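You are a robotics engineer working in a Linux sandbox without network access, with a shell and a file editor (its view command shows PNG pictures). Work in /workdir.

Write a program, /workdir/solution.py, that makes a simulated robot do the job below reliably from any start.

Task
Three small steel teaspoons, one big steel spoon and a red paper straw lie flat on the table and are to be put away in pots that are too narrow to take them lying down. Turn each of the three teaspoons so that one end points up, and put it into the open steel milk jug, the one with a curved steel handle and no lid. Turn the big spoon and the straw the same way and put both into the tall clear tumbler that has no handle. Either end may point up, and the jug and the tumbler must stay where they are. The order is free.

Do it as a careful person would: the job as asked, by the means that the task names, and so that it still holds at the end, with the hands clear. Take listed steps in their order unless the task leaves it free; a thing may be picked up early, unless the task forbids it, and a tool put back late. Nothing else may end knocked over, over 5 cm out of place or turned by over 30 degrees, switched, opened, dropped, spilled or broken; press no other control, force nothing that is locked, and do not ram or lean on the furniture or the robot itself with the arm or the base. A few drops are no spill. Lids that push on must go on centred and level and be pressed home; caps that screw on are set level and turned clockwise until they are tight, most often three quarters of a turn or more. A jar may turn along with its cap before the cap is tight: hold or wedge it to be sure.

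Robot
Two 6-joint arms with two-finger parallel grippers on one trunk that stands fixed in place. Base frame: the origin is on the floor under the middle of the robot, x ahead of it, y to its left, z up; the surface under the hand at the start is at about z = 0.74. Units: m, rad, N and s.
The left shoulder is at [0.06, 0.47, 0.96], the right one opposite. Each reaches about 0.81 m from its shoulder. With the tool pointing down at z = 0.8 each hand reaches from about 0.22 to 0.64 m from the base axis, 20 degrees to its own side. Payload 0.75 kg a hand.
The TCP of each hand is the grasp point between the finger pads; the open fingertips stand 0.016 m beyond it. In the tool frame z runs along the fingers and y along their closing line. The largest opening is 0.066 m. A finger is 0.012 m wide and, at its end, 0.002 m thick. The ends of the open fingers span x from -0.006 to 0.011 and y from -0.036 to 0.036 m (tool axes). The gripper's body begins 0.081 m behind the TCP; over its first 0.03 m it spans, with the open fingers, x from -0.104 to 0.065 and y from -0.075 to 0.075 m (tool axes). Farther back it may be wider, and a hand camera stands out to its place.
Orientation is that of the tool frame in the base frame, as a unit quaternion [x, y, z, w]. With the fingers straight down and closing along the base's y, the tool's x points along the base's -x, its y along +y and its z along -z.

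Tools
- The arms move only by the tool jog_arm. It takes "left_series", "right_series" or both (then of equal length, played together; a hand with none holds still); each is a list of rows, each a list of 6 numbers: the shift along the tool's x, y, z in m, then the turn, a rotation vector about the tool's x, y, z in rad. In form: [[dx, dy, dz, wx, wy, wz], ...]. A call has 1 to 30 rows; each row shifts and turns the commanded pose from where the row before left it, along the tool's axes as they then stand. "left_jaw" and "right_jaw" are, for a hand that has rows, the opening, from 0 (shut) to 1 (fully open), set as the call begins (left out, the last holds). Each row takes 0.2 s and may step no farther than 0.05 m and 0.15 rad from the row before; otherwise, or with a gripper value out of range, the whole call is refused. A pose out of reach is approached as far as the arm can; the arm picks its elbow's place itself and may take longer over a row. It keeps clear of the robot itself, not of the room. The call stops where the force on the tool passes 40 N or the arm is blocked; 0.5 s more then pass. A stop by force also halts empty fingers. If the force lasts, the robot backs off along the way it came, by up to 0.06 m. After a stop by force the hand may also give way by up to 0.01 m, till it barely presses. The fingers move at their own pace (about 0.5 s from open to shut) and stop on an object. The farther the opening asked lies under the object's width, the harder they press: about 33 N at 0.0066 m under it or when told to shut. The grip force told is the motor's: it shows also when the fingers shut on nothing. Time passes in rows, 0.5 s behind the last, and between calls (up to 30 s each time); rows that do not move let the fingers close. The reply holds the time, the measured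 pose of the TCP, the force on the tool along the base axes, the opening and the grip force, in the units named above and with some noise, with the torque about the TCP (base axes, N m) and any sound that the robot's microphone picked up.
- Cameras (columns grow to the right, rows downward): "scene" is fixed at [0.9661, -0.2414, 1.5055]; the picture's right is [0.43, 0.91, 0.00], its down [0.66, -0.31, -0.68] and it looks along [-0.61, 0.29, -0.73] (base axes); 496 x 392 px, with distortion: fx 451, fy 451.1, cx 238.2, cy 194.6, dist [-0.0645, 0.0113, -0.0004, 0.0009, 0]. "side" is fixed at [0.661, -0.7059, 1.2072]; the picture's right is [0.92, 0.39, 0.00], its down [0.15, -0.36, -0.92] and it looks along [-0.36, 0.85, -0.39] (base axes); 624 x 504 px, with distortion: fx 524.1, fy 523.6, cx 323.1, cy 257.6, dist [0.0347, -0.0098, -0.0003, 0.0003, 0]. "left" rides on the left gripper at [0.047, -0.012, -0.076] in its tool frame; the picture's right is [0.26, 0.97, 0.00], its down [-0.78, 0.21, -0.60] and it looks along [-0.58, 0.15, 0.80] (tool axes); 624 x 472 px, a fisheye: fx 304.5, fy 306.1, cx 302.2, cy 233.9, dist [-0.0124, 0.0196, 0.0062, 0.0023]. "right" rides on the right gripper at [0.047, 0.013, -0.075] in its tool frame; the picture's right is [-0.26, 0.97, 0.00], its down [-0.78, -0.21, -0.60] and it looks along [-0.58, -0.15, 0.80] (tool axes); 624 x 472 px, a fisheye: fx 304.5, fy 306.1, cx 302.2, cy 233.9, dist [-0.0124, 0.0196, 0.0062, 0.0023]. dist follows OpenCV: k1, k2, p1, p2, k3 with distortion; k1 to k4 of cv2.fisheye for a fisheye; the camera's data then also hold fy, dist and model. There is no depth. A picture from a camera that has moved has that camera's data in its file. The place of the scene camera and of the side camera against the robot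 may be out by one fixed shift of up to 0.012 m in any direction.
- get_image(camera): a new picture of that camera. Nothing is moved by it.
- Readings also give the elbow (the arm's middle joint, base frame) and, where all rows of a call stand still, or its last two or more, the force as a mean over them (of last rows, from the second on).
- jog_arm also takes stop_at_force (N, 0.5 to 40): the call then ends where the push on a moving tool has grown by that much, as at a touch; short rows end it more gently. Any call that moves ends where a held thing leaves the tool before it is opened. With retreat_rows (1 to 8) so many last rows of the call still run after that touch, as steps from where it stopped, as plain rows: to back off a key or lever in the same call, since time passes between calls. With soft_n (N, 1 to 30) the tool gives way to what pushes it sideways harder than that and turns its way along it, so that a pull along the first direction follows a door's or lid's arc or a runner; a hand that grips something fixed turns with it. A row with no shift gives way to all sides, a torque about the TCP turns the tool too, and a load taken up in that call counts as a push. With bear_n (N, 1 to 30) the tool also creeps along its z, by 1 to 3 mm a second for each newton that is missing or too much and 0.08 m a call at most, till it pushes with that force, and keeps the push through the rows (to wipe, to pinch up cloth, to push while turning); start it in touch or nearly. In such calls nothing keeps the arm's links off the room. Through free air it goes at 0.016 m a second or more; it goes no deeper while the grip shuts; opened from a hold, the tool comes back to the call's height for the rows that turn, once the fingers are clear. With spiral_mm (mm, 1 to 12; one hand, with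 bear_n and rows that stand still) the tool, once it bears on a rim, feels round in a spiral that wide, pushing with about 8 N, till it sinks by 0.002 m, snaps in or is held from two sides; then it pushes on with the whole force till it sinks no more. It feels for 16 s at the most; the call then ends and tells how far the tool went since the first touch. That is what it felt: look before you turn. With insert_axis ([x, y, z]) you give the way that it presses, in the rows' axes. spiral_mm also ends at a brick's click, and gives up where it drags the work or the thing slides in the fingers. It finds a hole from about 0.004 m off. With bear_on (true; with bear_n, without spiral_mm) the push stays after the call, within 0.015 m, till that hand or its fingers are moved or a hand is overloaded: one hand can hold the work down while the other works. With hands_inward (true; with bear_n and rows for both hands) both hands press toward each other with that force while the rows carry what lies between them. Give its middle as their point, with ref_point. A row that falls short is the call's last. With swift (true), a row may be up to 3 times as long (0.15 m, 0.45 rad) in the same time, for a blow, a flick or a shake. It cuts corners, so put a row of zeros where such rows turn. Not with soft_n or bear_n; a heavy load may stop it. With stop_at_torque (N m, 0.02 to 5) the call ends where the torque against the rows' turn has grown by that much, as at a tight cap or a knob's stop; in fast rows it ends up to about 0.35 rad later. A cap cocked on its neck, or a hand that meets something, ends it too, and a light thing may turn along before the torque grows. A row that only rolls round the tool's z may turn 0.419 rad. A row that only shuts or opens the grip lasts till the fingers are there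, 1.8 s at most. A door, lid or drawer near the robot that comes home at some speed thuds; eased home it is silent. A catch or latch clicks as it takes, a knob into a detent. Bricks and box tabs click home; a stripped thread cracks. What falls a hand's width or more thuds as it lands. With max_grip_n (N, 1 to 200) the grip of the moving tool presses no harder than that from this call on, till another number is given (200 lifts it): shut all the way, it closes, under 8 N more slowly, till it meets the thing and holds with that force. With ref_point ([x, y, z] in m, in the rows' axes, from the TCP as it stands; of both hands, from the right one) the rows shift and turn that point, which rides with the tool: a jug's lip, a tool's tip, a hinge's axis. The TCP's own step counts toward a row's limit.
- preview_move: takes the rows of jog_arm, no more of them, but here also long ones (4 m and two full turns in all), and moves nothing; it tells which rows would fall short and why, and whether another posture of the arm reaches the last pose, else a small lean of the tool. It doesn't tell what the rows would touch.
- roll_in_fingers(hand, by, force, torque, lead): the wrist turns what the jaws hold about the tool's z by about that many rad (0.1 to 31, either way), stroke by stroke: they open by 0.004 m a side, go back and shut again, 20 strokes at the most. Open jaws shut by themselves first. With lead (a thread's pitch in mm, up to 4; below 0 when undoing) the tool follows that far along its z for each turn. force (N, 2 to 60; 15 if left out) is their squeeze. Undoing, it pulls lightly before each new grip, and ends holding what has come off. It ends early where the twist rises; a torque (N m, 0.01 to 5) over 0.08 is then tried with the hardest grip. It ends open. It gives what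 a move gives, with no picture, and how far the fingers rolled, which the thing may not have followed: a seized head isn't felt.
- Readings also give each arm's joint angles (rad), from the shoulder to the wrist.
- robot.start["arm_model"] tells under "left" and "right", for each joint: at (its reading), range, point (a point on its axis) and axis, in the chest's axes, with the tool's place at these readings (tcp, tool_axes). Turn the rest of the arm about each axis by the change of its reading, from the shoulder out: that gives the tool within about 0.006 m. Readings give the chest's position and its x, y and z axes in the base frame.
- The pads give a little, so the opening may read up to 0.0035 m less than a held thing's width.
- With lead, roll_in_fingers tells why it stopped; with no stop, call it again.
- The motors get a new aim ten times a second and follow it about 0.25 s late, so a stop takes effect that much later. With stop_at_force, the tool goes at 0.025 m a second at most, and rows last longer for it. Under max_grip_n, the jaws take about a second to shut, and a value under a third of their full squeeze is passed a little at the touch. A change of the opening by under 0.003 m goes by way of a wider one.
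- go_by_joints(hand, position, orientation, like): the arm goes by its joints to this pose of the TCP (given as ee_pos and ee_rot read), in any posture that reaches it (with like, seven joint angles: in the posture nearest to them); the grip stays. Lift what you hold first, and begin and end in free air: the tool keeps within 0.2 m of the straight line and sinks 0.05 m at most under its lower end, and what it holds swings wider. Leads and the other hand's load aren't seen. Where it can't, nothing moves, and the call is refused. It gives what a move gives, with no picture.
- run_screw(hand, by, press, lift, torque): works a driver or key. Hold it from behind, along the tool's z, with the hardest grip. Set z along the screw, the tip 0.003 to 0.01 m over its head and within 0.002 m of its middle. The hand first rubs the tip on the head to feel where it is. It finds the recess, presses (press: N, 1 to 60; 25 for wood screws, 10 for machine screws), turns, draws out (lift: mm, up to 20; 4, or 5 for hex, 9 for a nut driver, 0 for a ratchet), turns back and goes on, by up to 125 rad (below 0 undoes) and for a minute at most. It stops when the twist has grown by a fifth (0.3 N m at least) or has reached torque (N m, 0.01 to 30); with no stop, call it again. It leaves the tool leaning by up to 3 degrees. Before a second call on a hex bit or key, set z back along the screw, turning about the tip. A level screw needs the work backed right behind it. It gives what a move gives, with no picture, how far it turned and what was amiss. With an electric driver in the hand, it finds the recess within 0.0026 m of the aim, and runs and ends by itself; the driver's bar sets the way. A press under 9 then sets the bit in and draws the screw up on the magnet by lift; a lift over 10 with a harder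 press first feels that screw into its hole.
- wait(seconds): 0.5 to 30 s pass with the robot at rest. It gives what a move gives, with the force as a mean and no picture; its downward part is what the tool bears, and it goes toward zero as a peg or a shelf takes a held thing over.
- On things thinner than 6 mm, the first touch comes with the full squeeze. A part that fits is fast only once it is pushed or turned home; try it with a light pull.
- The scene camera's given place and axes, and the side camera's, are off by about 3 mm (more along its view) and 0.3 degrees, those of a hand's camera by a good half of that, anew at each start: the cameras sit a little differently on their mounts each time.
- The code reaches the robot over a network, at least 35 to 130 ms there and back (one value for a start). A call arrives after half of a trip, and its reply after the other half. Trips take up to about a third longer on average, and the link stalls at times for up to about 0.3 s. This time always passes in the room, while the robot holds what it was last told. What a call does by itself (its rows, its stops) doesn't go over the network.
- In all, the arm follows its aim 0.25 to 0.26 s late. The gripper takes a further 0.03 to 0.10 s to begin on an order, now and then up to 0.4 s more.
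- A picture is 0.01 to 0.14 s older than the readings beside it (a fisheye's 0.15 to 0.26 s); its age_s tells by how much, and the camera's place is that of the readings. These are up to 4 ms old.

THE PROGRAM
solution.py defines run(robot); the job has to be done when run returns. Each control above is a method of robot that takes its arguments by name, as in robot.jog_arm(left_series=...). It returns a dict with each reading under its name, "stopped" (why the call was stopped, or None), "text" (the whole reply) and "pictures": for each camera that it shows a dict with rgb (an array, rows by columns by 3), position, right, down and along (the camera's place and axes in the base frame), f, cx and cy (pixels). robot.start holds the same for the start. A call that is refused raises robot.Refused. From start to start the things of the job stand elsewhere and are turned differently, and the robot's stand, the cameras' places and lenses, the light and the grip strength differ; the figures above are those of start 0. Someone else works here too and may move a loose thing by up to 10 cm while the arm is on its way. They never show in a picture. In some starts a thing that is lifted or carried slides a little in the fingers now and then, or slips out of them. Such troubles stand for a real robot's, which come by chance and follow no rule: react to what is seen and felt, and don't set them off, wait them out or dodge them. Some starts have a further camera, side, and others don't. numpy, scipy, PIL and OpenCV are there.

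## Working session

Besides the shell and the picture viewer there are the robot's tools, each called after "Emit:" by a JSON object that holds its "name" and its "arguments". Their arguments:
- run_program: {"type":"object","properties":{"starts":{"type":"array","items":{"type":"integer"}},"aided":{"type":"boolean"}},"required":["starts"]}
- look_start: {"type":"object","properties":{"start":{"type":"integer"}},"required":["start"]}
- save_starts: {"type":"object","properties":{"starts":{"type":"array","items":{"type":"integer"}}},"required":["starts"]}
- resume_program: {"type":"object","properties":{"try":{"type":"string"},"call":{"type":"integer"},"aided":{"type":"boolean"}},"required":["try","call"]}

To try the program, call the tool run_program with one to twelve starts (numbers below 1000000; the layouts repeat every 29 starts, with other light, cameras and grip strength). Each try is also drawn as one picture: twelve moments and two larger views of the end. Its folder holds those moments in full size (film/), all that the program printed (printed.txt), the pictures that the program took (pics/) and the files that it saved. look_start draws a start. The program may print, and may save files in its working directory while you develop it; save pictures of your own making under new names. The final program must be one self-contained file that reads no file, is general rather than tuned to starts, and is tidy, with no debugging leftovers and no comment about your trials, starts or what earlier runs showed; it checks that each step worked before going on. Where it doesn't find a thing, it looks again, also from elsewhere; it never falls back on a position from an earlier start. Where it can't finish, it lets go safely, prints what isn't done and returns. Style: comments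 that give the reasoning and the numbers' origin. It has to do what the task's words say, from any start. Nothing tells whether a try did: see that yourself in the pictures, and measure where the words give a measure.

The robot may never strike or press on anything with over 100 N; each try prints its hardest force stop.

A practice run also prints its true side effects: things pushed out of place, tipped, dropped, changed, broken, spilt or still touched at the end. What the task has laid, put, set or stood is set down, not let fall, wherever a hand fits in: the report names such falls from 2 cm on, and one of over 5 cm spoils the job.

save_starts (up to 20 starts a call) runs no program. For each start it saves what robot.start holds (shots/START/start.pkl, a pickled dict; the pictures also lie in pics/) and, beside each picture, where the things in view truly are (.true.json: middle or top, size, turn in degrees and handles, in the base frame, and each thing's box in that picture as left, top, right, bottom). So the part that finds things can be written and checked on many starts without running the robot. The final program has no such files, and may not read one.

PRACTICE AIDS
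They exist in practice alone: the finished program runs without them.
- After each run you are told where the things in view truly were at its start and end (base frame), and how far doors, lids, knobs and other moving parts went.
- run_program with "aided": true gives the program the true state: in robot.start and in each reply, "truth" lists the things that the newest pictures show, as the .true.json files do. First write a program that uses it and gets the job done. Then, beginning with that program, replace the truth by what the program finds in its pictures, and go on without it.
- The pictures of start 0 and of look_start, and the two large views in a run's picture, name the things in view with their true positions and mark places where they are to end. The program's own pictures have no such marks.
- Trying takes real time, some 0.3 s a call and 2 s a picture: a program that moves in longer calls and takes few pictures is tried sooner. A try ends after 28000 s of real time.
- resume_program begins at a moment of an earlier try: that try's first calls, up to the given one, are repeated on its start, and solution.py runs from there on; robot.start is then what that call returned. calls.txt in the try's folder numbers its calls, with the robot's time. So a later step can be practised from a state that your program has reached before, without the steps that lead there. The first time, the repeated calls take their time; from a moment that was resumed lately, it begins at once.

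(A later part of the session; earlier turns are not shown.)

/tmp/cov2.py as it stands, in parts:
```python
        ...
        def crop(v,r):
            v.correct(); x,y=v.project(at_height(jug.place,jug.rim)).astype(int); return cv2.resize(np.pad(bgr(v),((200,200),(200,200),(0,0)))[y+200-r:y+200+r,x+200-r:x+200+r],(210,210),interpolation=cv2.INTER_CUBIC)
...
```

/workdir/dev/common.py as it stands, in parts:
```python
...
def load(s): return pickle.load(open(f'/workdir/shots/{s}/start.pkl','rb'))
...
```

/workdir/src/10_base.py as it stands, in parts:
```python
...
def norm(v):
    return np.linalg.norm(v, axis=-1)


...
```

```bash
cd /workdir && sed -n 1250,1627p solution.py
```

```text
        up, down = raised(arm.goal, height), raised(end, height)[::-1]
        if not np.isnan(np.vstack([up, down])).any():
            marks = [up[-1], *stops, down[0]]
            path = np.vstack([up[1:], *map(arm.sweep, marks, marks[1:]), down[1:]])
            if spare(path).min() > needed:
                return path
    raise Setback(f"the {arm.name} arm finds no free way")


# ---------------------------------------------------------------- the job

# Where the left hand looks from (x, y, z, and heading and pitch in degrees); the right one mirrors
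# it. Together they see the table from the plate to beyond the pots and turn every joint, which
# the calibration needs. The last is where a hand waits.
LOOKOUTS = [(0.33, 0.12, 1.02, -15, -20), (0.43, 0.13, 1.04, -22, 6), (0.48, 0.24, 0.99, -85, 12),
            (0.45, 0.18, 1.0, 170, -55), (0.38, 0.26, 0.98, 35, 5), (0.27, 0.4, 1.04, -40, 10)]
# Each further survey shifts them, so that what was hidden or lost in glare is seen from elsewhere.
LOOKOUT_SHIFTS = np.array([(0.0, 0.0, 0.0), (-0.02, 0.04, -0.02), (0.02, 0.02, 0.02)])
# Ways down a pot (ahead and aside of the planned one) that pass beside what is already in it.
SIDESTEPS = np.array([(0.0, 0.0), (0.005, 0.01), (0.005, -0.01), (-0.01, 0.0)])
MOST_STEPS = 60   # surveys and fetches; the job takes 7 to 12, and each setback one or two more


class Job:
    def __init__(self, robot):
        self.robot = robot
        self.arms = [Arm(robot, "left"), Arm(robot, "right")]
        self.fixed = {name: np.zeros(6) for name in robot.start["pictures"] if name not in ("left", "right")}
        self.pots, self.things = empty_pots(), []
        self.edge, self.clutter = PLATE_FRONT, np.zeros(GRID.shape[:2])
        self.surveys, self.bare_surveys = 0, 0
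        self.up_to_date = False   # whether self.things is all that lies on the table
        self.tries = []           # where a hand went for something since the last success
        self.last_taken = None    # the thing as it lay, and the grasp

    # ------------------------------------------------------------ moving and looking

    def other(self, arm):
        return self.arms[arm is self.arms[0]]

    def room(self, without=None):
        return Room(self.edge, self.clutter, [pot for pot in self.pots.values() if pot.place is not None],
                    [thing for thing in self.things if thing is not without])

    def lookouts(self, arm, shift=0.0):
        poses = np.array(LOOKOUTS)
        return arm.posture((poses[:, :3] + shift) * [1, arm.side, 1],
                           tool_frame(np.radians(arm.side * poses[:, 3]), np.radians(poses[:, 4])))

    def travel(self, arm, posture, gap=None):
        if np.isnan(posture).any():
            raise Setback(f"the {arm.name} arm can't reach that far")
        if np.abs(posture - arm.goal).max() > 1e-3:
            path = plan_route(arm, posture, self.room(), self.other(arm), self.lookouts(arm)[[4, 5, 3, 2]])
            arm.trim = np.zeros(6)
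            arm.follow(path, gap)

    def park(self, arm):
        self.travel(arm, self.lookouts(arm)[-1])

    def look(self, *cameras):
        # A picture is up to 0.26 s older than its readings, so the arms have to be at rest that long.
        reply = self.robot.wait(seconds=0.5)
        for arm in self.arms:
            arm.note(reply)
        carriers = {arm.name: arm for arm in self.arms}
        return [View(self.robot.get_image(camera=name)["pictures"][name], self.arms, carriers.get(name),
                     self.fixed.get(name, np.zeros(6))) for name in cameras]

    def survey(self):
        """Look over the whole table with every camera; find the pots, the clutter and the things."""
        shift, views = LOOKOUT_SHIFTS[self.surveys % len(LOOKOUT_SHIFTS)], []
        self.surveys += 1
        for arm in self.arms:
            self.park(self.other(arm))
            for posture in self.lookouts(arm, shift):
                self.travel(arm, posture, FULL_GAP)
                views += self.look(arm.name)
        views += self.look(*self.fixed)
        errors = [arm.errors for arm in self.arms] + list(self.fixed.values())
        earlier = [values.copy() for values in errors]
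        # With good pictures four matches in five agree.
        if calibrate(views, self.arms) < 0.5:
            for values, old in zip(errors, earlier):
                values[:] = old
            raise Setback("the pictures don't agree with each other")
        self.find_pots(views)
        opaque = [self.pots["jug"]]
        off_pots = np.min([norm(GRID - pot.place) for pot in self.pots.values()], 0)
        self.things = self.likeliest(find_things(views, opaque, off_pots > 0.045, KINDS, FAIR_FIT))
        self.edge = table_edge(views)
        # Pots and things are known by their shapes and may move, so they aren't kept as clutter.
        # Along the edge, too few views tell clutter from glare or from the floor beyond.
        clutter = clutter_heights(views, opaque) * (off_pots > 0.085) * (GRID[..., 0] > self.edge + 0.1)
        for thing in self.things:
            clutter *= thing.distance(GRID) > 0.024
        self.clutter = cv2.dilate(clutter, np.ones((3, 3)))
        self.up_to_date = True

    def find_pots(self, views):
        # A pot that can be filled stands clear of the plate and within reach of a hand.
        places = GRID[::2, ::2].reshape(-1, 2)
        x, y = places.T
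        places = places[(x > PLATE_FRONT + 0.08) & (np.abs(y) < 0.48) & (norm(places) < 0.74)]
        # The jug comes first: its spout sets it apart, and its rim would also pass for a round one.
        # Its steel rim scores about 0.3, the glass one 0.2, and chance under half of that.
        for pot, least in zip(self.pots.values(), (0.15, 0.09)):
            headings = np.arange(0, 2 * np.pi, 0.4 if pot.spout else 7)
            score, place, heading = fit_rim(pot, views, places, headings)
            if pot.place is not None and norm(place - pot.place) > 0.02:
                # Handles blur a rim, so a pot counts as moved only if it shows clearly better elsewhere.
                here = fit_rim(pot, views, GRID[norm(GRID - pot.place) < 0.015], headings)
                if here[0] > 0.6 * score:
                    score, place, heading = here
            if score < least:
                raise Setback(f"the {pot.name} isn't seen")
            pot.place, pot.heading = place, heading
            places = places[norm(places - place) > 0.07]

    def missing(self, kind):
        return kind.count - sum(inside is kind for inside, _ in self.pots[kind.pot].contents)

    def tries_at(self, thing):
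        return sum(norm(place - thing.place) < 0.02 for place in self.tries)

    def likeliest(self, found):
        """As many of each kind as aren't put away, and any other that is seen beyond doubt."""
        found = sorted(found, key=lambda thing: 0.05 * self.tries_at(thing) - thing.score)
        return [thing for kind in KINDS
                for rank, thing in enumerate(thing for thing in found if thing.kind is kind)
                if rank < self.missing(kind) or (rank < kind.count and thing.score > CLEAR_FIT)]

    # ------------------------------------------------------------ taking and laying

    def fetch(self, thing):
        """Take the thing and put it away, or lay it better, or find that it lies elsewhere."""
        self.tries.append(thing.place)
        # From the third try on, a failure may be the survey's fault, so it is followed by a new one.
        self.up_to_date = self.tries_at(thing) < 3
        pot = self.pots[thing.kind.pot]
        plan = plan_pick(self.arms, self.room(thing), pot, thing)
        arm = plan.arm
        self.park(self.other(arm))
        # With the thing's middle 4 cm ahead of upright fingers, the hand's camera sees all of it.
        flip = plan.grasp[2]
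        lookouts = [self.hover(arm, thing, grasp) for grasp in ((-0.04 * np.cos(flip), 0.0, flip), plan.grasp)]
        self.travel(arm, lookouts[int(np.isnan(lookouts[0]).any())], FULL_GAP)
        if not self.sight_from_above(arm, thing):
            return
        if np.isinf(grasp_cost(arm, self.room(thing), thing.place, thing.heading, *plan.grasp)):
            plan = plan_pick([arm], self.room(thing), pot, thing)
        self.travel(arm, self.hover(arm, thing, plan.grasp), PICK_GAP)
        self.pick(arm, thing, plan.grasp)
        if plan.direct:
            self.insert(arm, pot)
        else:
            self.lay(arm)
        self.up_to_date = True

    @staticmethod
    def hover(arm, thing, grasp):
        tcp, tool = grasp_pose(thing.place, thing.heading, *grasp)
        return arm.posture(tcp + HOVER * UP, tool)

    def sight_from_above(self, arm, thing):
        """Bring the thing's place up to date; tell whether it is still under the hand."""
        def turn(new):
            return wrapped(new.heading - thing.heading, 2 * np.pi if thing.kind.is_spoon else np.pi)

        def stayed(new):
            return norm(new.place - thing.place) < 0.015 and abs(turn(new)) < np.radians(10)

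        # Someone may have moved it by 10 cm. A faint fit, as in glare, does only where it is expected.
        area = norm(GRID - thing.place) < 0.13
        found = find_things(self.look(arm.name), [self.pots["jug"]], area, [thing.kind], FAINT_FIT)
        found = [new for new in found if (stayed(new) or new.score > CLEAR_FIT)
                 and not any(new.covers(other) for other in self.things if other is not thing)]
        if not found:
            self.up_to_date = False
            raise Setback(f"the {thing.kind.name} isn't where it was")
        new = max(found, key=lambda new: new.score - norm(new.place - thing.place))
        under_hand = stayed(new)
        thing.place, thing.heading = new.place, thing.heading + turn(new)
        return under_hand

    def pick(self, arm, thing, grasp):
        _, _, flip, roll = grasp
        tcp, tool = grasp_pose(thing.place, thing.heading, *grasp)
        arm.move(tcp + 0.035 * UP, tool, gap=PICK_GAP)
        arm.make_up()
        # The table gives 1.8 N for each millimetre too deep: a few make sure of a light touch.
        depth = 0.002 + 0.001 * min(self.tries_at(thing), 3)
        arm.move(tcp - depth * UP, tool, step=0.005)
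        if roll:
            # The lower finger of a leaning hand rises as it closes, so the hand follows it down.
            arm.move(tcp - (depth + 0.007 * abs(np.sin(roll))) * UP, tool, gap=PICK_GAP - 0.012)
        arm.ease()
        arm.set_gap(0.0)
        # Shut on the straw or a handle, the fingers read 4 to 11 mm; on a bowl, 18 mm or more.
        if not 0.002 < arm.gap < 0.014:
            raise Setback(f"the fingers missed the {thing.kind.name}")
        lying = thing if thing.kind.is_spoon else replace(thing, heading=thing.heading + flip)
        arm.held = Hold.of(lying, *arm.pose())
        self.things.remove(thing)
        self.last_taken = thing, grasp
        # Till it is put away or laid down, the thing may end up anywhere.
        self.up_to_date = False
        # What lies partly under the plate is drawn out before it is lifted.
        share = np.linspace(-0.5, 0.5, 21)
        nearest = (thing.points(share * thing.kind.length)[:, 0] - thing.kind.half_width(share)).min()
        out = np.array([max(0.0, PLATE_FRONT + 0.012 - nearest), 0, 0])
        arm.move(tcp + out + 0.008 * UP, tool, step=0.008)
        arm.move(tcp + out + HOVER * UP, tool)

    def lay(self, arm):
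        """Set the held thing down where it is best taken anew, or else where it was taken from."""
        try:
            thing, grasp = plan_laying(arm, self.arms, self.room(), self.pots[arm.held.kind.pot]), arm.held.grasp
        except Setback:
            thing, grasp = self.last_taken
        tcp, tool = grasp_pose(thing.place, thing.heading, *grasp)
        self.park(self.other(arm))
        self.travel(arm, self.hover(arm, thing, grasp))
        arm.move(tcp + 0.03 * UP, tool)
        arm.make_up()
        arm.move(tcp + 0.001 * UP, tool, step=0.005)
        arm.ease()
        arm.held = None
        self.things.insert(0, thing)
        arm.set_gap(PICK_GAP)
        arm.move(tcp + HOVER * UP, tool)

    # ------------------------------------------------------------ putting away

    def way_in(self, arm, pot, near=None):
        way = plan_insertion(arm, self.room(), pot, arm.held, near)
        if np.isinf(way.cost):
            raise Setback(f"the {arm.held.kind.name} can't be stood in the {pot.name} from this grip")
        return way

    def insert(self, arm, pot):
        """Hang the held thing over the pot, see with the other hand how it hangs, and put it in."""
        watcher, kind, way = self.other(arm), arm.held.kind, self.way_in(arm, pot)
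        pot.tries.append((arm, way.heading))
        before = self.sight_over_pot(arm, pot, way)
        way = self.way_in(arm, pot, way.heading)
        self.lower_into(arm, pot, way)
        arm.held = None
        arm.set_gap(RELEASE_GAP)
        arm.move(at_height(arm.pose()[0], way.above[2] + 0.01), way.tool)
        # The glass shows what stands in it. In the steel jug the handles nest and can't be counted,
        # so there the cameras look, with the hands out of the way, for a spoon that fell beside it.
        if pot.name == "tumbler" and sight_standing(kind, pot, *self.look(watcher.name), before) < 0.65:
            raise Setback(f"the {kind.name} isn't seen in the {pot.name}")
        pot.contents.append((kind, way.heading))
        self.park(watcher)
        self.park(arm)
        if pot.name == "jug" and self.stray_beside(pot, kind):
            pot.contents.pop()
            raise Setback(f"a {kind.name} lies beside the {pot.name}")
        self.tries, pot.tries = [], []

    def sight_over_pot(self, arm, pot, way):
        """Bring the hold and the pot's place up to date, and return the other hand's view of them.

        Both come from the same picture, so that the camera's errors cancel."""
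        watcher = self.other(arm)
        # The hand stops first short of the mouth and then over it; what differs between the
        # watcher's two pictures is the hand and the thing.
        stops = [way.short, way.above + 0.01 * UP]
        self.travel(arm, arm.posture(stops[0], way.tool))
        holder = arm_balls(arm, arm.posture(np.array([*stops, way.inside]), way.tool), arm.balls())
        for posture in islice(watch_postures(watcher, pot, way.heading, holder), 3):
            self.travel(watcher, posture, FULL_GAP)
            shots = []
            for stop in stops:
                arm.move(stop, way.tool)
                shots.append((*self.look(watcher.name), *arm.pose()))
            view = shots[1][0]
            hold, hold_score = sight_hold(arm.held, shots)
            near = GRID[norm(GRID - pot.place) < 0.012]
            rim_score, place, _ = fit_rim(pot, [view], near, np.array([pot.heading]))
            # A hanging thing scores about 0.75, and reaches well beyond what the fingers alone show.
            # In one picture a rim scores 0.1 to 0.3.
            if hold_score > 0.45 and norm(hold.tip) > 0.04 and rim_score > 0.08:
                arm.held, pot.place = hold, place
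                return view
        raise Setback(f"the {arm.held.kind.name} isn't seen hanging over the {pot.name}")

    def stray_beside(self, pot, kind):
        """Whether a thing of this kind newly lies where it could have toppled to from the pot's rim."""
        found = find_things(self.look("left", "right", *self.fixed), [pot],
                            norm(GRID - pot.place) < pot.radius + kind.length, [kind], CLEAR_FIT)
        return any(not any(new.covers(known) for known in self.things) for new in found)

    @staticmethod
    def lower_into(arm, pot, way):
        """Lower the held thing till it can be let go, feeling for what is in its way."""
        hold = arm.held
        highest = min(POT_FLOOR + GREATEST_FALL, pot.rim - hold.kind.safe_depth)
        for sidestep in at_height(turned(SIDESTEPS, way.heading), 0.0):
            # Coming from above, the hand lets its friction settle and is put right 12 mm over the rim.
            entry = way.above + 0.018 * unit(way.inside - way.above) + sidestep
            arm.move(way.above + 0.005 * UP + sidestep, way.tool)
            arm.move(entry, way.tool, step=0.01)
            arm.make_up()
            for share in np.linspace(0, 1, int(norm(way.inside - entry) / 0.015) + 2)[1:]:
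                aim = entry + share * (way.inside + sidestep - entry)
                arm.move(aim, way.tool, step=0.008)
                # A free hand keeps within 3 mm of its aim. Each millimetre short presses with 0.5 N.
                if arm.pose()[0][2] > aim[2] + 0.006:
                    arm.ease()
                    break
            else:
                return
            tcp, tool = arm.pose()
            if (tcp + tool @ hold.tip)[2] < highest:
                return
            arm.move(way.above + sidestep, way.tool)
        raise Setback(f"the {hold.kind.name} finds no way down the {pot.name}")

    # ------------------------------------------------------------ the whole

    def make_ready(self):
        """Bring both hands into free air and empty them, whatever they were in the middle of."""
        for arm in self.arms:
            if not arm.held and arm.gripping:
                arm.set_gap(max(RELEASE_GAP, arm.gap + 0.01))
            centres, radii = arm_balls(arm, arm.q, arm.balls())
            short = CRUISE - (centres[:, 2] - radii).min()
            if short > 0.01:
                arm.in_step = False
                arm.rise(short + 0.015)
            if not arm.in_step:
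                arm.take_over()
        for arm in self.arms:
            if arm.held:
                self.lay(arm)

    def undone(self):
        return ([f"{self.missing(kind)} x {kind.name} not seen to go into the {kind.pot}"
                 for kind in KINDS if self.missing(kind) > 0]
                + [f"a {thing.kind.name} lies on the table" for thing in self.things]
                + [f"the {arm.name} hand found no way to set its {arm.held.kind.name} down"
                   for arm in self.arms if arm.held])

    def attempt(self, step):
        try:
            self.make_ready()
            step()
        except (Setback, self.robot.Refused) as setback:
            print(setback)

    def to_fetch(self):
        """What lies on the table. After two tries the others go first, after five it is given up."""
        return sorted((thing for thing in self.things if self.tries_at(thing) < 5),
                      key=lambda thing: self.tries_at(thing) // 2)

    def advance(self):
        if self.up_to_date and self.to_fetch():
            self.fetch(self.to_fetch()[0])
        else:
            self.survey()
            self.bare_surveys = 0 if self.to_fetch() else self.bare_surveys + 1

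    def work(self):
        """Fetch thing after thing till a survey shows none left; if one is missing, till three do."""
        for _ in range(MOST_STEPS):
            self.attempt(self.advance)
            if self.bare_surveys >= (3 if self.undone() else 1):
                break
        for arm in self.arms:
            self.attempt(lambda: self.park(arm))
        print("Not done: " + "; ".join(self.undone()) if self.undone() else "All five things are put away.")


def run(robot):
    Job(robot).work()
```

Emit:
{"name": "run_program", "arguments": {"starts": [200,201,202,203,204,205,206,207,208,209], "aided": false}}

```text
start 200: the program ran to its end; ended at 541 s after 284 calls; force stops 0; side effects: none; picture: runs/015_start200/film.png
truly, at the start (base frame, m): teaspoon middle [0.343, 0.033, 0.747], turned -12.0 degrees; steel milk jug middle [0.503, 0.112, 0.795], turned 145.0 degrees; teaspoon middle [0.303, 0.169, 0.747], turned -175.0 degrees; teaspoon middle [0.277, 0.243, 0.747], turned 24.0 degrees; dessert spoon middle [0.205, 0.025, 0.749], turned -94.0 degrees; tall tumbler middle [0.558, -0.041, 0.798], turned -36.0 degrees; paper straw middle [0.423, -0.2, 0.743], turned 175.0 degrees; frother switch middle [0.475, -0.31, 0.769], slid to 0.0 (shut 0.0, open 0.008); battery milk frother middle [0.475, -0.299, 0.753], turned -90.0 degrees; espresso cup middle [0.63, -0.17, 0.768], turned -120.0 degrees; jar lid middle [0.681, 0.458, 0.863], turned 8.0 degrees; coffee funnel basket middle [0.692, 0.354, 0.8], turned -33.0 degrees; wooden grounds cup middle [0.687, 0.351, 0.778], turned -70.0 degrees
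truly, at the end (base frame, m): teaspoon middle [0.521, 0.102, 0.806], turned 122.0 degrees; steel milk jug middle [0.503, 0.112, 0.795], turned 145.0 degrees; teaspoon middle [0.527, 0.088, 0.811], turned 115.0 degrees; teaspoon middle [0.532, 0.094, 0.81], turned 120.0 degrees; dessert spoon middle [0.539, -0.028, 0.833], turned -28.0 degrees; tall tumbler middle [0.558, -0.041, 0.798], turned -36.0 degrees; paper straw middle [0.571, -0.019, 0.84], turned 91.0 degrees; frother switch middle [0.475, -0.31, 0.769], slid to 0.0 (shut 0.0, open 0.008); frother whisk middle [0.475, -0.43, 0.753], turned to -0.0 degrees (shut 0.0, open 360.0); battery milk frother middle [0.475, -0.299, 0.753], turned -90.0 degrees; jar lid middle [0.681, 0.458, 0.863], turned 8.0 degrees
truly, parts that move: frother switch slides from 0 (shut) to 8 (open) mm: 0 at the start, 0 to 0 on the way, 0 at the end; frother whisk turns from 0 (shut) to 360 (open) degrees: -0 at the start, -0 to -0 on the way, -0 at the end; moka pot lid turns from 0 (shut) to 112 (open) degrees: -0 at the start, -0 to -0 on the way, -0 at the end; hot plate dial turns from -170 (shut) to 0 (open) degrees: -170 at the start, -170 to -170 on the way, -170 at the end
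All five things are put away.

start 201: the program ran to its end; ended at 516 s after 280 calls; force stops 0; side effects: none; picture: runs/015_start201/film.png
truly, at the start (base frame, m): teaspoon middle [0.347, 0.019, 0.747], turned 148.0 degrees; steel milk jug middle [0.514, 0.054, 0.795], turned 27.0 degrees; teaspoon middle [0.31, 0.1, 0.747], turned 0.0 degrees; teaspoon middle [0.335, 0.24, 0.747], turned -78.0 degrees; dessert spoon middle [0.214, -0.115, 0.749], turned 74.0 degrees; tall tumbler middle [0.472, -0.103, 0.798], turned -118.0 degrees; paper straw middle [0.348, -0.289, 0.743], turned 101.0 degrees; frother switch middle [0.475, -0.36, 0.769], slid to 0.0 (shut 0.0, open 0.008); battery milk frother middle [0.475, -0.349, 0.753], turned -90.0 degrees; espresso cup middle [0.63, -0.22, 0.768], turned -120.0 degrees
truly, at the end (base frame, m): teaspoon middle [0.496, 0.037, 0.808], turned 165.0 degrees; steel milk jug middle [0.514, 0.054, 0.795], turned 27.0 degrees; teaspoon middle [0.507, 0.042, 0.81], turned 159.0 degrees; teaspoon middle [0.513, 0.038, 0.811], turned 168.0 degrees; dessert spoon middle [0.495, -0.103, 0.836], turned -144.0 degrees; tall tumbler middle [0.472, -0.103, 0.798], turned -118.0 degrees; paper straw middle [0.477, -0.081, 0.837], turned 56.0 degrees; frother switch middle [0.475, -0.36, 0.769], slid to 0.0 (shut 0.0, open 0.008); battery milk frother middle [0.475, -0.349, 0.753], turned -90.0 degrees; frother whisk middle [0.475, -0.48, 0.753], turned to -0.0 degrees (shut 0.0, open 360.0); jar lid middle [0.681, 0.408, 0.863], turned 8.0 degrees
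truly, parts that move: frother switch slides from 0 (shut) to 8 (open) mm: 0 at the start, 0 to 0 on the way, 0 at the end; frother whisk turns from 0 (shut) to 360 (open) degrees: -0 at the start, -0 to -0 on the way, -0 at the end; moka pot lid turns from 0 (shut) to 112 (open) degrees: -0 at the start, -0 to -0 on the way, -0 at the end; hot plate dial turns from -170 (shut) to 0 (open) degrees: -170 at the start, -170 to -170 on the way, -170 at the end
All five things are put away.

start 202: the program ran to its end; ended at 646 s after 324 calls; force stops 0; side effects: none; picture: runs/015_start202/film.png
truly, at the start (base frame, m): teaspoon middle [0.303, 0.042, 0.747], turned 172.0 degrees; steel milk jug middle [0.481, 0.1, 0.795], turned 87.0 degrees; teaspoon middle [0.266, 0.187, 0.747], turned 114.0 degrees; teaspoon middle [0.301, 0.337, 0.747], turned -169.0 degrees; dessert spoon middle [0.309, -0.099, 0.749], turned 179.0 degrees; tall tumbler middle [0.612, -0.023, 0.798], turned -101.0 degrees; paper straw middle [0.354, -0.225, 0.743], turned 52.0 degrees; frother switch middle [0.525, -0.31, 0.769], slid to 0.0 (shut 0.0, open 0.008); battery milk frother middle [0.525, -0.299, 0.753], turned -90.0 degrees; espresso cup middle [0.68, -0.17, 0.768], turned -120.0 degrees
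truly, at the end (base frame, m): teaspoon middle [0.481, 0.084, 0.805], turned 104.0 degrees; steel milk jug middle [0.481, 0.1, 0.795], turned 87.0 degrees; teaspoon middle [0.48, 0.062, 0.81], turned 83.0 degrees; teaspoon middle [0.482, 0.069, 0.809], turned 103.0 degrees; dessert spoon middle [0.617, -0.002, 0.832], turned -115.0 degrees; tall tumbler middle [0.612, -0.023, 0.798], turned -101.0 degrees; paper straw middle [0.637, -0.026, 0.84], turned -156.0 degrees; frother switch middle [0.525, -0.31, 0.769], slid to 0.0 (shut 0.0, open 0.008); frother whisk middle [0.525, -0.43, 0.753], turned to -0.0 degrees (shut 0.0, open 360.0); battery milk frother middle [0.525, -0.299, 0.753], turned -90.0 degrees
truly, parts that move: frother switch slides from 0 (shut) to 8 (open) mm: 0 at the start, 0 to 0 on the way, 0 at the end; frother whisk turns from 0 (shut) to 360 (open) degrees: -0 at the start, -0 to -0 on the way, -0 at the end; moka pot lid turns from 0 (shut) to 112 (open) degrees: -0 at the start, -0 to -0 on the way, -0 at the end; hot plate dial turns from -170 (shut) to 0 (open) degrees: -170 at the start, -170 to -170 on the way, -170 at the end
the teaspoon can't be stood in the jug from this grip
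All five things are put away.

start 203: the program ran to its end; ended at 533 s after 280 calls; force stops 0; side effects: none; picture: runs/015_start203/film.png
truly, at the start (base frame, m): teaspoon middle [0.381, -0.025, 0.747], turned -176.0 degrees; steel milk jug middle [0.605, 0.108, 0.796], turned 116.0 degrees; teaspoon middle [0.377, 0.102, 0.747], turned 24.0 degrees; teaspoon middle [0.412, 0.302, 0.747], turned 61.0 degrees; dessert spoon middle [0.34, -0.096, 0.749], turned 176.0 degrees; tall tumbler middle [0.628, -0.042, 0.798], turned 97.0 degrees; paper straw middle [0.496, -0.194, 0.743], turned 15.0 degrees; frother switch middle [0.525, -0.36, 0.769], slid to 0.0 (shut 0.0, open 0.008); battery milk frother middle [0.525, -0.349, 0.753], turned -90.0 degrees
truly, at the end (base frame, m): teaspoon middle [0.628, 0.096, 0.811], turned 180.0 degrees; steel milk jug middle [0.607, 0.108, 0.796], turned 116.0 degrees; teaspoon middle [0.63, 0.081, 0.812], turned 164.0 degrees; teaspoon middle [0.634, 0.087, 0.813], turned 166.0 degrees; dessert spoon middle [0.649, -0.042, 0.832], turned -178.0 degrees; tall tumbler middle [0.628, -0.042, 0.798], turned 97.0 degrees; paper straw middle [0.645, -0.026, 0.838], turned -110.0 degrees; frother switch middle [0.525, -0.36, 0.769], slid to 0.0 (shut 0.0, open 0.008); battery milk frother middle [0.525, -0.349, 0.753], turned -90.0 degrees; frother whisk middle [0.525, -0.48, 0.753], turned to -0.0 degrees (shut 0.0, open 360.0)
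truly, parts that move: frother switch slides from 0 (shut) to 8 (open) mm: 0 at the start, 0 to 0 on the way, 0 at the end; frother whisk turns from 0 (shut) to 360 (open) degrees: -0 at the start, -0 to -0 on the way, -0 at the end; moka pot lid turns from 0 (shut) to 112 (open) degrees: -0 at the start, -0 to -0 on the way, -0 at the end
All five things are put away.

start 204: the program ran to its end; ended at 635 s after 318 calls; force stops 0; side effects: none; picture: runs/015_start204/film.png
truly, at the start (base frame, m): teaspoon middle [0.37, -0.04, 0.747], turned 0.0 degrees; steel milk jug middle [0.528, 0.03, 0.795], turned 0.0 degrees; teaspoon middle [0.34, 0.03, 0.747], turned -178.0 degrees; teaspoon middle [0.306, 0.133, 0.747], turned 144.0 degrees; dessert spoon middle [0.289, -0.192, 0.749], turned -2.0 degrees; tall tumbler middle [0.48, -0.161, 0.798], turned -173.0 degrees; paper straw middle [0.32, -0.254, 0.743], turned 12.0 degrees; frother switch middle [0.525, -0.41, 0.769], slid to 0.0 (shut 0.0, open 0.008); battery milk frother middle [0.525, -0.399, 0.753], turned -90.0 degrees; espresso cup middle [0.68, -0.27, 0.768], turned -120.0 degrees; frother whisk middle [0.525, -0.53, 0.753], turned to -0.0 degrees (shut 0.0, open 360.0)
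truly, at the end (base frame, m): teaspoon middle [0.526, 0.035, 0.811], turned -169.0 degrees; steel milk jug middle [0.528, 0.03, 0.795], turned 0.0 degrees; teaspoon middle [0.521, 0.032, 0.81], turned 166.0 degrees; teaspoon middle [0.528, 0.027, 0.812], turned 140.0 degrees; dessert spoon middle [0.483, -0.14, 0.832], turned -109.0 degrees; tall tumbler middle [0.48, -0.161, 0.798], turned -173.0 degrees; paper straw middle [0.505, -0.162, 0.84], turned -153.0 degrees; frother switch middle [0.525, -0.41, 0.769], slid to 0.0 (shut 0.0, open 0.008); battery milk frother middle [0.525, -0.399, 0.753], turned -90.0 degrees; frother whisk middle [0.525, -0.53, 0.753], turned to -0.0 degrees (shut 0.0, open 360.0)
truly, parts that move: frother switch slides from 0 (shut) to 8 (open) mm: 0 at the start, 0 to 0 on the way, 0 at the end; frother whisk turns from 0 (shut) to 360 (open) degrees: -0 at the start, -0 to -0 on the way, -0 at the end; moka pot lid turns from 0 (shut) to 112 (open) degrees: -0 at the start, -0 to -0 on the way, -0 at the end
the fingers missed the teaspoon
the teaspoon isn't where it was
All five things are put away.

start 205: the program ran to its end; ended at 517 s after 279 calls; force stops 0; side effects: none; picture: runs/015_start205/film.png
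truly, at the start (base frame, m): teaspoon middle [0.398, 0.043, 0.747], turned 175.0 degrees; steel milk jug middle [0.6, 0.136, 0.796], turned 0.0 degrees; teaspoon middle [0.353, 0.144, 0.747], turned -23.0 degrees; teaspoon middle [0.308, 0.325, 0.747], turned -97.0 degrees; dessert spoon middle [0.308, -0.049, 0.749], turned 167.0 degrees; tall tumbler middle [0.577, -0.005, 0.798], turned -6.0 degrees; paper straw middle [0.332, -0.233, 0.743], turned 34.0 degrees
truly, at the end (base frame, m): teaspoon middle [0.593, 0.142, 0.811], turned 177.0 degrees; steel milk jug middle [0.6, 0.136, 0.796], turned 0.0 degrees; teaspoon middle [0.582, 0.129, 0.807], turned -155.0 degrees; teaspoon middle [0.596, 0.133, 0.812], turned 174.0 degrees; dessert spoon middle [0.591, 0.011, 0.832], turned -119.0 degrees; tall tumbler middle [0.577, -0.005, 0.798], turned -6.0 degrees; paper straw middle [0.58, 0.021, 0.839], turned -133.0 degrees; frother switch middle [0.525, -0.31, 0.769], slid to 0.0 (shut 0.0, open 0.008); frother whisk middle [0.525, -0.43, 0.753], turned to -0.0 degrees (shut 0.0, open 360.0); battery milk frother middle [0.525, -0.299, 0.753], turned -90.0 degrees
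truly, parts that move: frother switch slides from 0 (shut) to 8 (open) mm: 0 at the start, 0 to 0 on the way, 0 at the end; frother whisk turns from 0 (shut) to 360 (open) degrees: -0 at the start, -0 to -0 on the way, -0 at the end; moka pot lid turns from 0 (shut) to 112 (open) degrees: -0 at the start, -0 to -0 on the way, -0 at the end; hot plate dial turns from -170 (shut) to 0 (open) degrees: -170 at the start, -170 to -170 on the way, -170 at the end
the fingers missed the straw
All five things are put away.

start 206: the program ran to its end; ended at 547 s after 278 calls; force stops 0; side effects: none; picture: runs/015_start206/film.png
truly, at the start (base frame, m): teaspoon middle [0.37, 0.01, 0.747], turned 0.0 degrees; steel milk jug middle [0.545, 0.128, 0.795], turned -178.0 degrees; teaspoon middle [0.315, 0.147, 0.747], turned 39.0 degrees; teaspoon middle [0.29, 0.298, 0.747], turned 150.0 degrees; dessert spoon middle [0.35, -0.08, 0.749], turned 0.0 degrees; tall tumbler middle [0.523, -0.15, 0.798], turned -91.0 degrees; paper straw middle [0.316, -0.219, 0.743], turned -62.0 degrees
truly, at the end (base frame, m): teaspoon middle [0.563, 0.122, 0.811], turned 114.0 degrees; steel milk jug middle [0.545, 0.128, 0.795], turned -178.0 degrees; teaspoon middle [0.564, 0.117, 0.811], turned 123.0 degrees; teaspoon middle [0.566, 0.113, 0.812], turned 118.0 degrees; dessert spoon middle [0.543, -0.15, 0.832], turned 175.0 degrees; tall tumbler middle [0.523, -0.15, 0.798], turned -91.0 degrees; paper straw middle [0.528, -0.128, 0.837], turned 95.0 degrees; frother switch middle [0.525, -0.36, 0.769], slid to 0.0 (shut 0.0, open 0.008); battery milk frother middle [0.525, -0.349, 0.753], turned -90.0 degrees; frother whisk middle [0.525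, -0.48, 0.753], turned to -0.0 degrees (shut 0.0, open 360.0)
truly, parts that move: frother whisk turns from 0 (shut) to 360 (open) degrees: -0 at the start, -0 to -0 on the way, -0 at the end; frother switch slides from 0 (shut) to 8 (open) mm: 0 at the start, 0 to 0 on the way, 0 at the end; moka pot lid turns from 0 (shut) to 112 (open) degrees: -0 at the start, -0 to -0 on the way, -0 at the end; hot plate dial turns from -170 (shut) to 0 (open) degrees: -170 at the start, -170 to -170 on the way, -170 at the end
All five things are put away.

start 207: the program ran to its end; ended at 533 s after 278 calls; force stops 0; side effects: none; picture: runs/015_start207/film.png
truly, at the start (base frame, m): teaspoon middle [0.36, -0.012, 0.747], turned -3.0 degrees; steel milk jug middle [0.528, 0.03, 0.795], turned 0.0 degrees; teaspoon middle [0.36, 0.05, 0.747], turned 0.0 degrees; teaspoon middle [0.345, 0.16, 0.747], turned 95.0 degrees; dessert spoon middle [0.314, -0.127, 0.749], turned 167.0 degrees; tall tumbler middle [0.562, -0.192, 0.798], turned -57.0 degrees; paper straw middle [0.352, -0.285, 0.743], turned -44.0 degrees; frother switch middle [0.525, -0.41, 0.769], slid to 0.0 (shut 0.0, open 0.008); battery milk frother middle [0.525, -0.399, 0.753], turned -90.0 degrees; espresso cup middle [0.68, -0.27, 0.768], turned -120.0 degrees
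truly, at the end (base frame, m): teaspoon middle [0.504, 0.028, 0.805], turned 122.0 degrees; steel milk jug middle [0.528, 0.03, 0.795], turned 0.0 degrees; teaspoon middle [0.515, 0.024, 0.806], turned -156.0 degrees; teaspoon middle [0.524, 0.026, 0.811], turned 157.0 degrees; dessert spoon middle [0.578, -0.202, 0.835], turned 173.0 degrees; tall tumbler middle [0.562, -0.192, 0.798], turned -57.0 degrees; paper straw middle [0.59, -0.193, 0.847], turned 154.0 degrees; frother switch middle [0.525, -0.41, 0.769], slid to 0.0 (shut 0.0, open 0.008); battery milk frother middle [0.525, -0.399, 0.753], turned -90.0 degrees; frother whisk middle [0.525, -0.53, 0.753], turned to -0.0 degrees (shut 0.0, open 360.0)
truly, parts that move: frother switch slides from 0 (shut) to 8 (open) mm: 0 at the start, 0 to 0 on the way, 0 at the end; frother whisk turns from 0 (shut) to 360 (open) degrees: -0 at the start, -0 to -0 on the way, -0 at the end; moka pot lid turns from 0 (shut) to 112 (open) degrees: -0 at the start, -0 to -0 on the way, -0 at the end; hot plate dial turns from -170 (shut) to 0 (open) degrees: -170 at the start, -170 to -170 on the way, -170 at the end
the fingers missed the straw
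All five things are put away.

start 208: the program ran to its end; ended at 561 s after 294 calls; force stops 0; side effects: none; picture: runs/015_start208/film.png
truly, at the start (base frame, m): teaspoon middle [0.299, 0.014, 0.747], turned 168.0 degrees; steel milk jug middle [0.558, 0.036, 0.796], turned 0.0 degrees; teaspoon middle [0.259, 0.098, 0.747], turned 0.0 degrees; teaspoon middle [0.237, 0.192, 0.747], turned -38.0 degrees; dessert spoon middle [0.274, -0.089, 0.749], turned -154.0 degrees; tall tumbler middle [0.503, -0.07, 0.798], turned 162.0 degrees; paper straw middle [0.29, -0.232, 0.743], turned 24.0 degrees; frother switch middle [0.475, -0.36, 0.769], slid to 0.0 (shut 0.0, open 0.008); battery milk frother middle [0.475, -0.349, 0.753], turned -90.0 degrees; espresso cup middle [0.63, -0.22, 0.768], turned -120.0 degrees
truly, at the end (base frame, m): teaspoon middle [0.555, 0.044, 0.812], turned -154.0 degrees; steel milk jug middle [0.558, 0.036, 0.796], turned 0.0 degrees; teaspoon middle [0.549, 0.033, 0.811], turned -176.0 degrees; teaspoon middle [0.554, 0.033, 0.811], turned -176.0 degrees; dessert spoon middle [0.523, -0.067, 0.831], turned -170.0 degrees; tall tumbler middle [0.503, -0.07, 0.798], turned 162.0 degrees; paper straw middle [0.505, -0.093, 0.837], turned -104.0 degrees; frother switch middle [0.475, -0.36, 0.769], slid to 0.0 (shut 0.0, open 0.008); battery milk frother middle [0.475, -0.349, 0.753], turned -90.0 degrees; frother whisk middle [0.475, -0.48, 0.753], turned to -0.0 degrees (shut 0.0, open 360.0); jar lid middle [0.681, 0.408, 0.863], turned 8.0 degrees
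truly, parts that move: frother switch slides from 0 (shut) to 8 (open) mm: 0 at the start, 0 to 0 on the way, 0 at the end; frother whisk turns from 0 (shut) to 360 (open) degrees: -0 at the start, -0 to -0 on the way, -0 at the end; moka pot lid turns from 0 (shut) to 112 (open) degrees: -0 at the start, -0 to -0 on the way, -0 at the end; hot plate dial turns from -170 (shut) to 0 (open) degrees: -170 at the start, -170 to -170 on the way, -170 at the end
All five things are put away.

start 209: the program ran to its end; ended at 486 s after 262 calls; force stops 0; side effects: none; picture: runs/015_start209/film.png
truly, at the start (base frame, m): teaspoon middle [0.37, 0.01, 0.747], turned 0.0 degrees; steel milk jug middle [0.568, 0.064, 0.795], turned -2.0 degrees; teaspoon middle [0.385, 0.107, 0.747], turned -15.0 degrees; teaspoon middle [0.404, 0.324, 0.747], turned -95.0 degrees; dessert spoon middle [0.413, -0.083, 0.749], turned 4.0 degrees; tall tumbler middle [0.614, -0.053, 0.798], turned 136.0 degrees; paper straw middle [0.374, -0.209, 0.743], turned -152.0 degrees; frother switch middle [0.525, -0.36, 0.769], slid to 0.0 (shut 0.0, open 0.008); battery milk frother middle [0.525, -0.349, 0.753], turned -90.0 degrees
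truly, at the end (base frame, m): teaspoon middle [0.555, 0.062, 0.808], turned 131.0 degrees; steel milk jug middle [0.568, 0.064, 0.795], turned -2.0 degrees; teaspoon middle [0.554, 0.054, 0.809], turned 76.0 degrees; teaspoon middle [0.558, 0.049, 0.812], turned 103.0 degrees; dessert spoon middle [0.625, -0.036, 0.832], turned -125.0 degrees; tall tumbler middle [0.614, -0.053, 0.798], turned 136.0 degrees; paper straw middle [0.639, -0.055, 0.84], turned 27.0 degrees; frother switch middle [0.525, -0.36, 0.769], slid to 0.0 (shut 0.0, open 0.008); battery milk frother middle [0.525, -0.349, 0.753], turned -90.0 degrees; frother whisk middle [0.525, -0.48, 0.753], turned to -0.0 degrees (shut 0.0, open 360.0)
truly, parts that move: frother switch slides from 0 (shut) to 8 (open) mm: 0 at the start, 0 to 0 on the way, 0 at the end; frother whisk turns from 0 (shut) to 360 (open) degrees: -0 at the start, -0 to -0 on the way, -0 at the end; moka pot lid turns from 0 (shut) to 112 (open) degrees: -0 at the start, -0 to -0 on the way, -0 at the end
All five things are put away.
```

View /workdir/runs/015_start202/film.png

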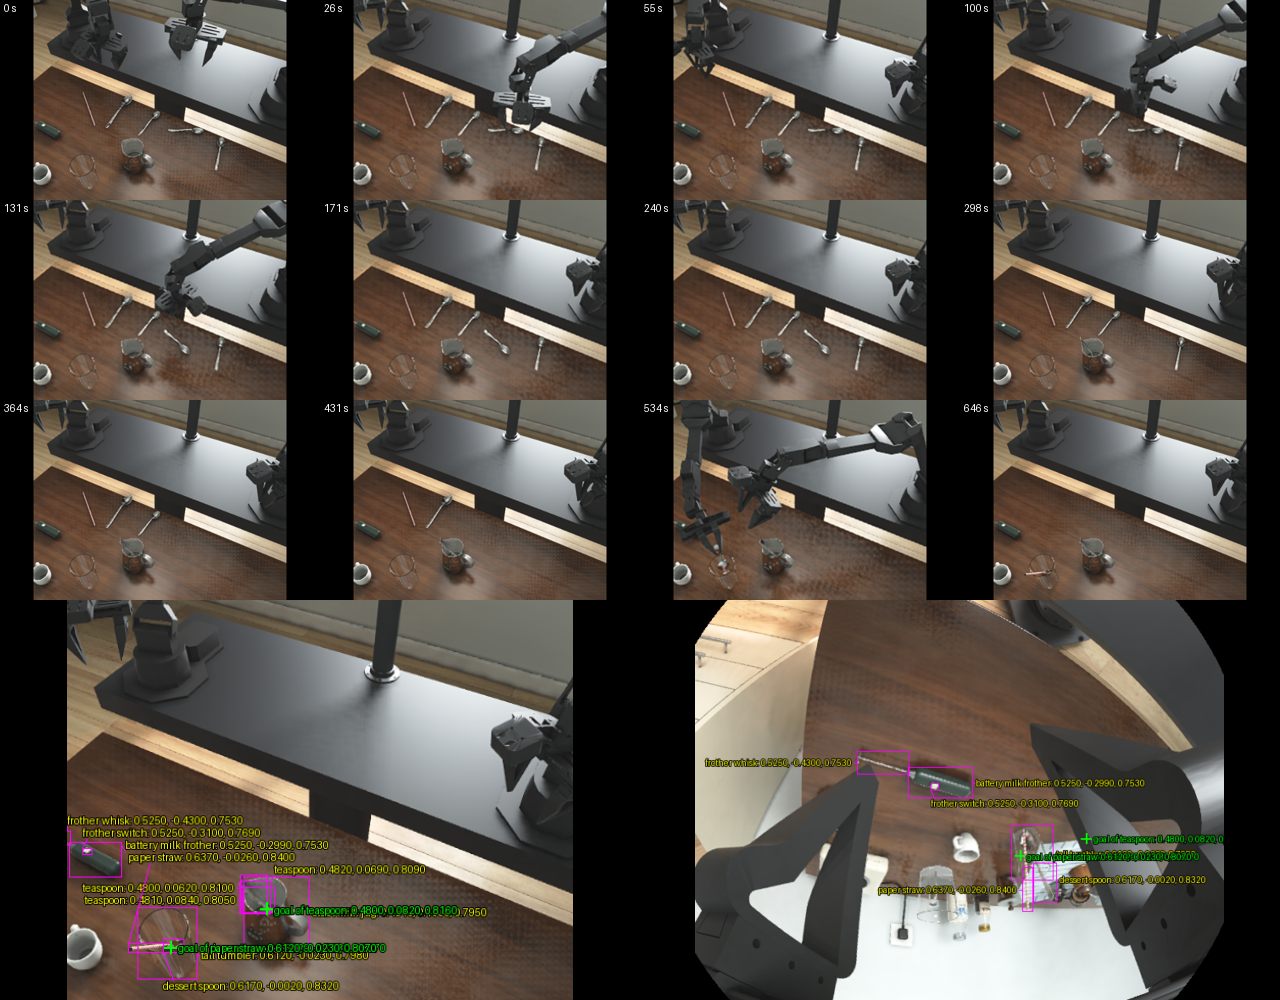

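```bash
cd /workdir && ls runs/015_start202 runs/015_start202/film && ls runs/015_start202/pics | tail -20 && head -5 runs/015_start202/calls.txt | cut -c1-200
```

```text
runs/015_start202:
calls.txt
film
film.png
pics
printed.txt
solution.py

runs/015_start202/film:
00_0s.png
01_26s.png
02_55s.png
03_100s.png
04_131s.png
05_171s.png
06_240s.png
07_298s.png
08_364s.png
09_431s.png
10_534s.png
11_646s.png
332_left.json
332_left.png
335_left.json
335_left.png
339_right.json
339_right.png
342_right.json
342_right.png
346_right.json
346_right.png
349_right.json
349_right.png
353_right.json
353_right.png
356_right.json
356_right.png
358_scene.json
358_scene.png
359_side.json
359_side.png
1 0.8 s go_by_joints
2 1.6 s go_by_joints
3 4.6 s jog_arm
4 6.1 s jog_arm
5 7.2 s wait
```

```bash
cd /workdir && cat > dev/endcrops.py <<'EOF'
import sys, glob, json, re, os, numpy as np, cv2
from PIL import Image, ImageDraw
pots = json.loads(sys.argv[2])
tiles=[]
def proj(j,p):
    d=np.array(p)-np.array(j['position']); r=np.array([d@j['right'],d@j['down'],d@j['along']])
    if j.get('model')=='fisheye':
        o=np.hypot(r[0],r[1]); a=np.arctan2(o,r[2]); f=r[:2]*a/o
    else: f=r[:2]/r[2]
    return f*j['f']+[j['cx'],j['cy']], np.linalg.norm(d)
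for run,(jug,tum) in pots.items():
    d=glob.glob(f'runs/{sys.argv[1]}_start{run}')[0]
    fs=sorted(glob.glob(d+'/pics/*.png'),key=lambda f:int(os.path.basename(f).split('_')[0]))
    left=[f for f in fs if f.endswith('left.png')][-6:]
    right=[f for f in fs if f.endswith('right.png')][-6:]
    row=[]
    for f,c in ((left[1],jug),(right[2],tum)):
        j=json.load(open(f[:-4]+'.json'))
        px,dist=proj(j,[*c,0.83]); h=int(j['f']*0.11/dist)
        im=Image.open(f).convert('RGB').crop((int(px[0]-h),int(px[1]-h),int(px[0]+h),int(px[1]+h))).resize((310,310),Image.LANCZOS)
        ImageDraw.Draw(im).text((4,4),f'{run} {os.path.basename(f)}',fill=(0,255,0)); row.append(np.array(im))
    tiles.append(np.hstack(row))
if len(tiles)%2: tiles.append(0*tiles[0])
Image.fromarray(np.vstack([np.hstack(tiles[i:i+2]) for i in range(0,len(tiles),2)])).save('dev/endcrops.png')
EOF
python3 dev/endcrops.py 015 '{"200":[[0.52,0.1],[0.558,-0.041]],"201":[[0.497,0.045],[0.472,-0.103]],"202":[[0.48,0.08],[0.612,-0.023]],"203":[[0.615,0.09],[0.628,-0.042]],"204":[[0.51,0.03],[0.48,-0.161]],"205":[[0.58,0.136],[0.577,-0.005]],"206":[[0.565,0.128],[0.523,-0.15]],"207":[[0.51,0.03],[0.562,-0.192]],"208":[[0.54,0.036],[0.503,-0.07]],"209":[[0.55,0.064],[0.614,-0.053]]}'
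```

```text
(no output)
```

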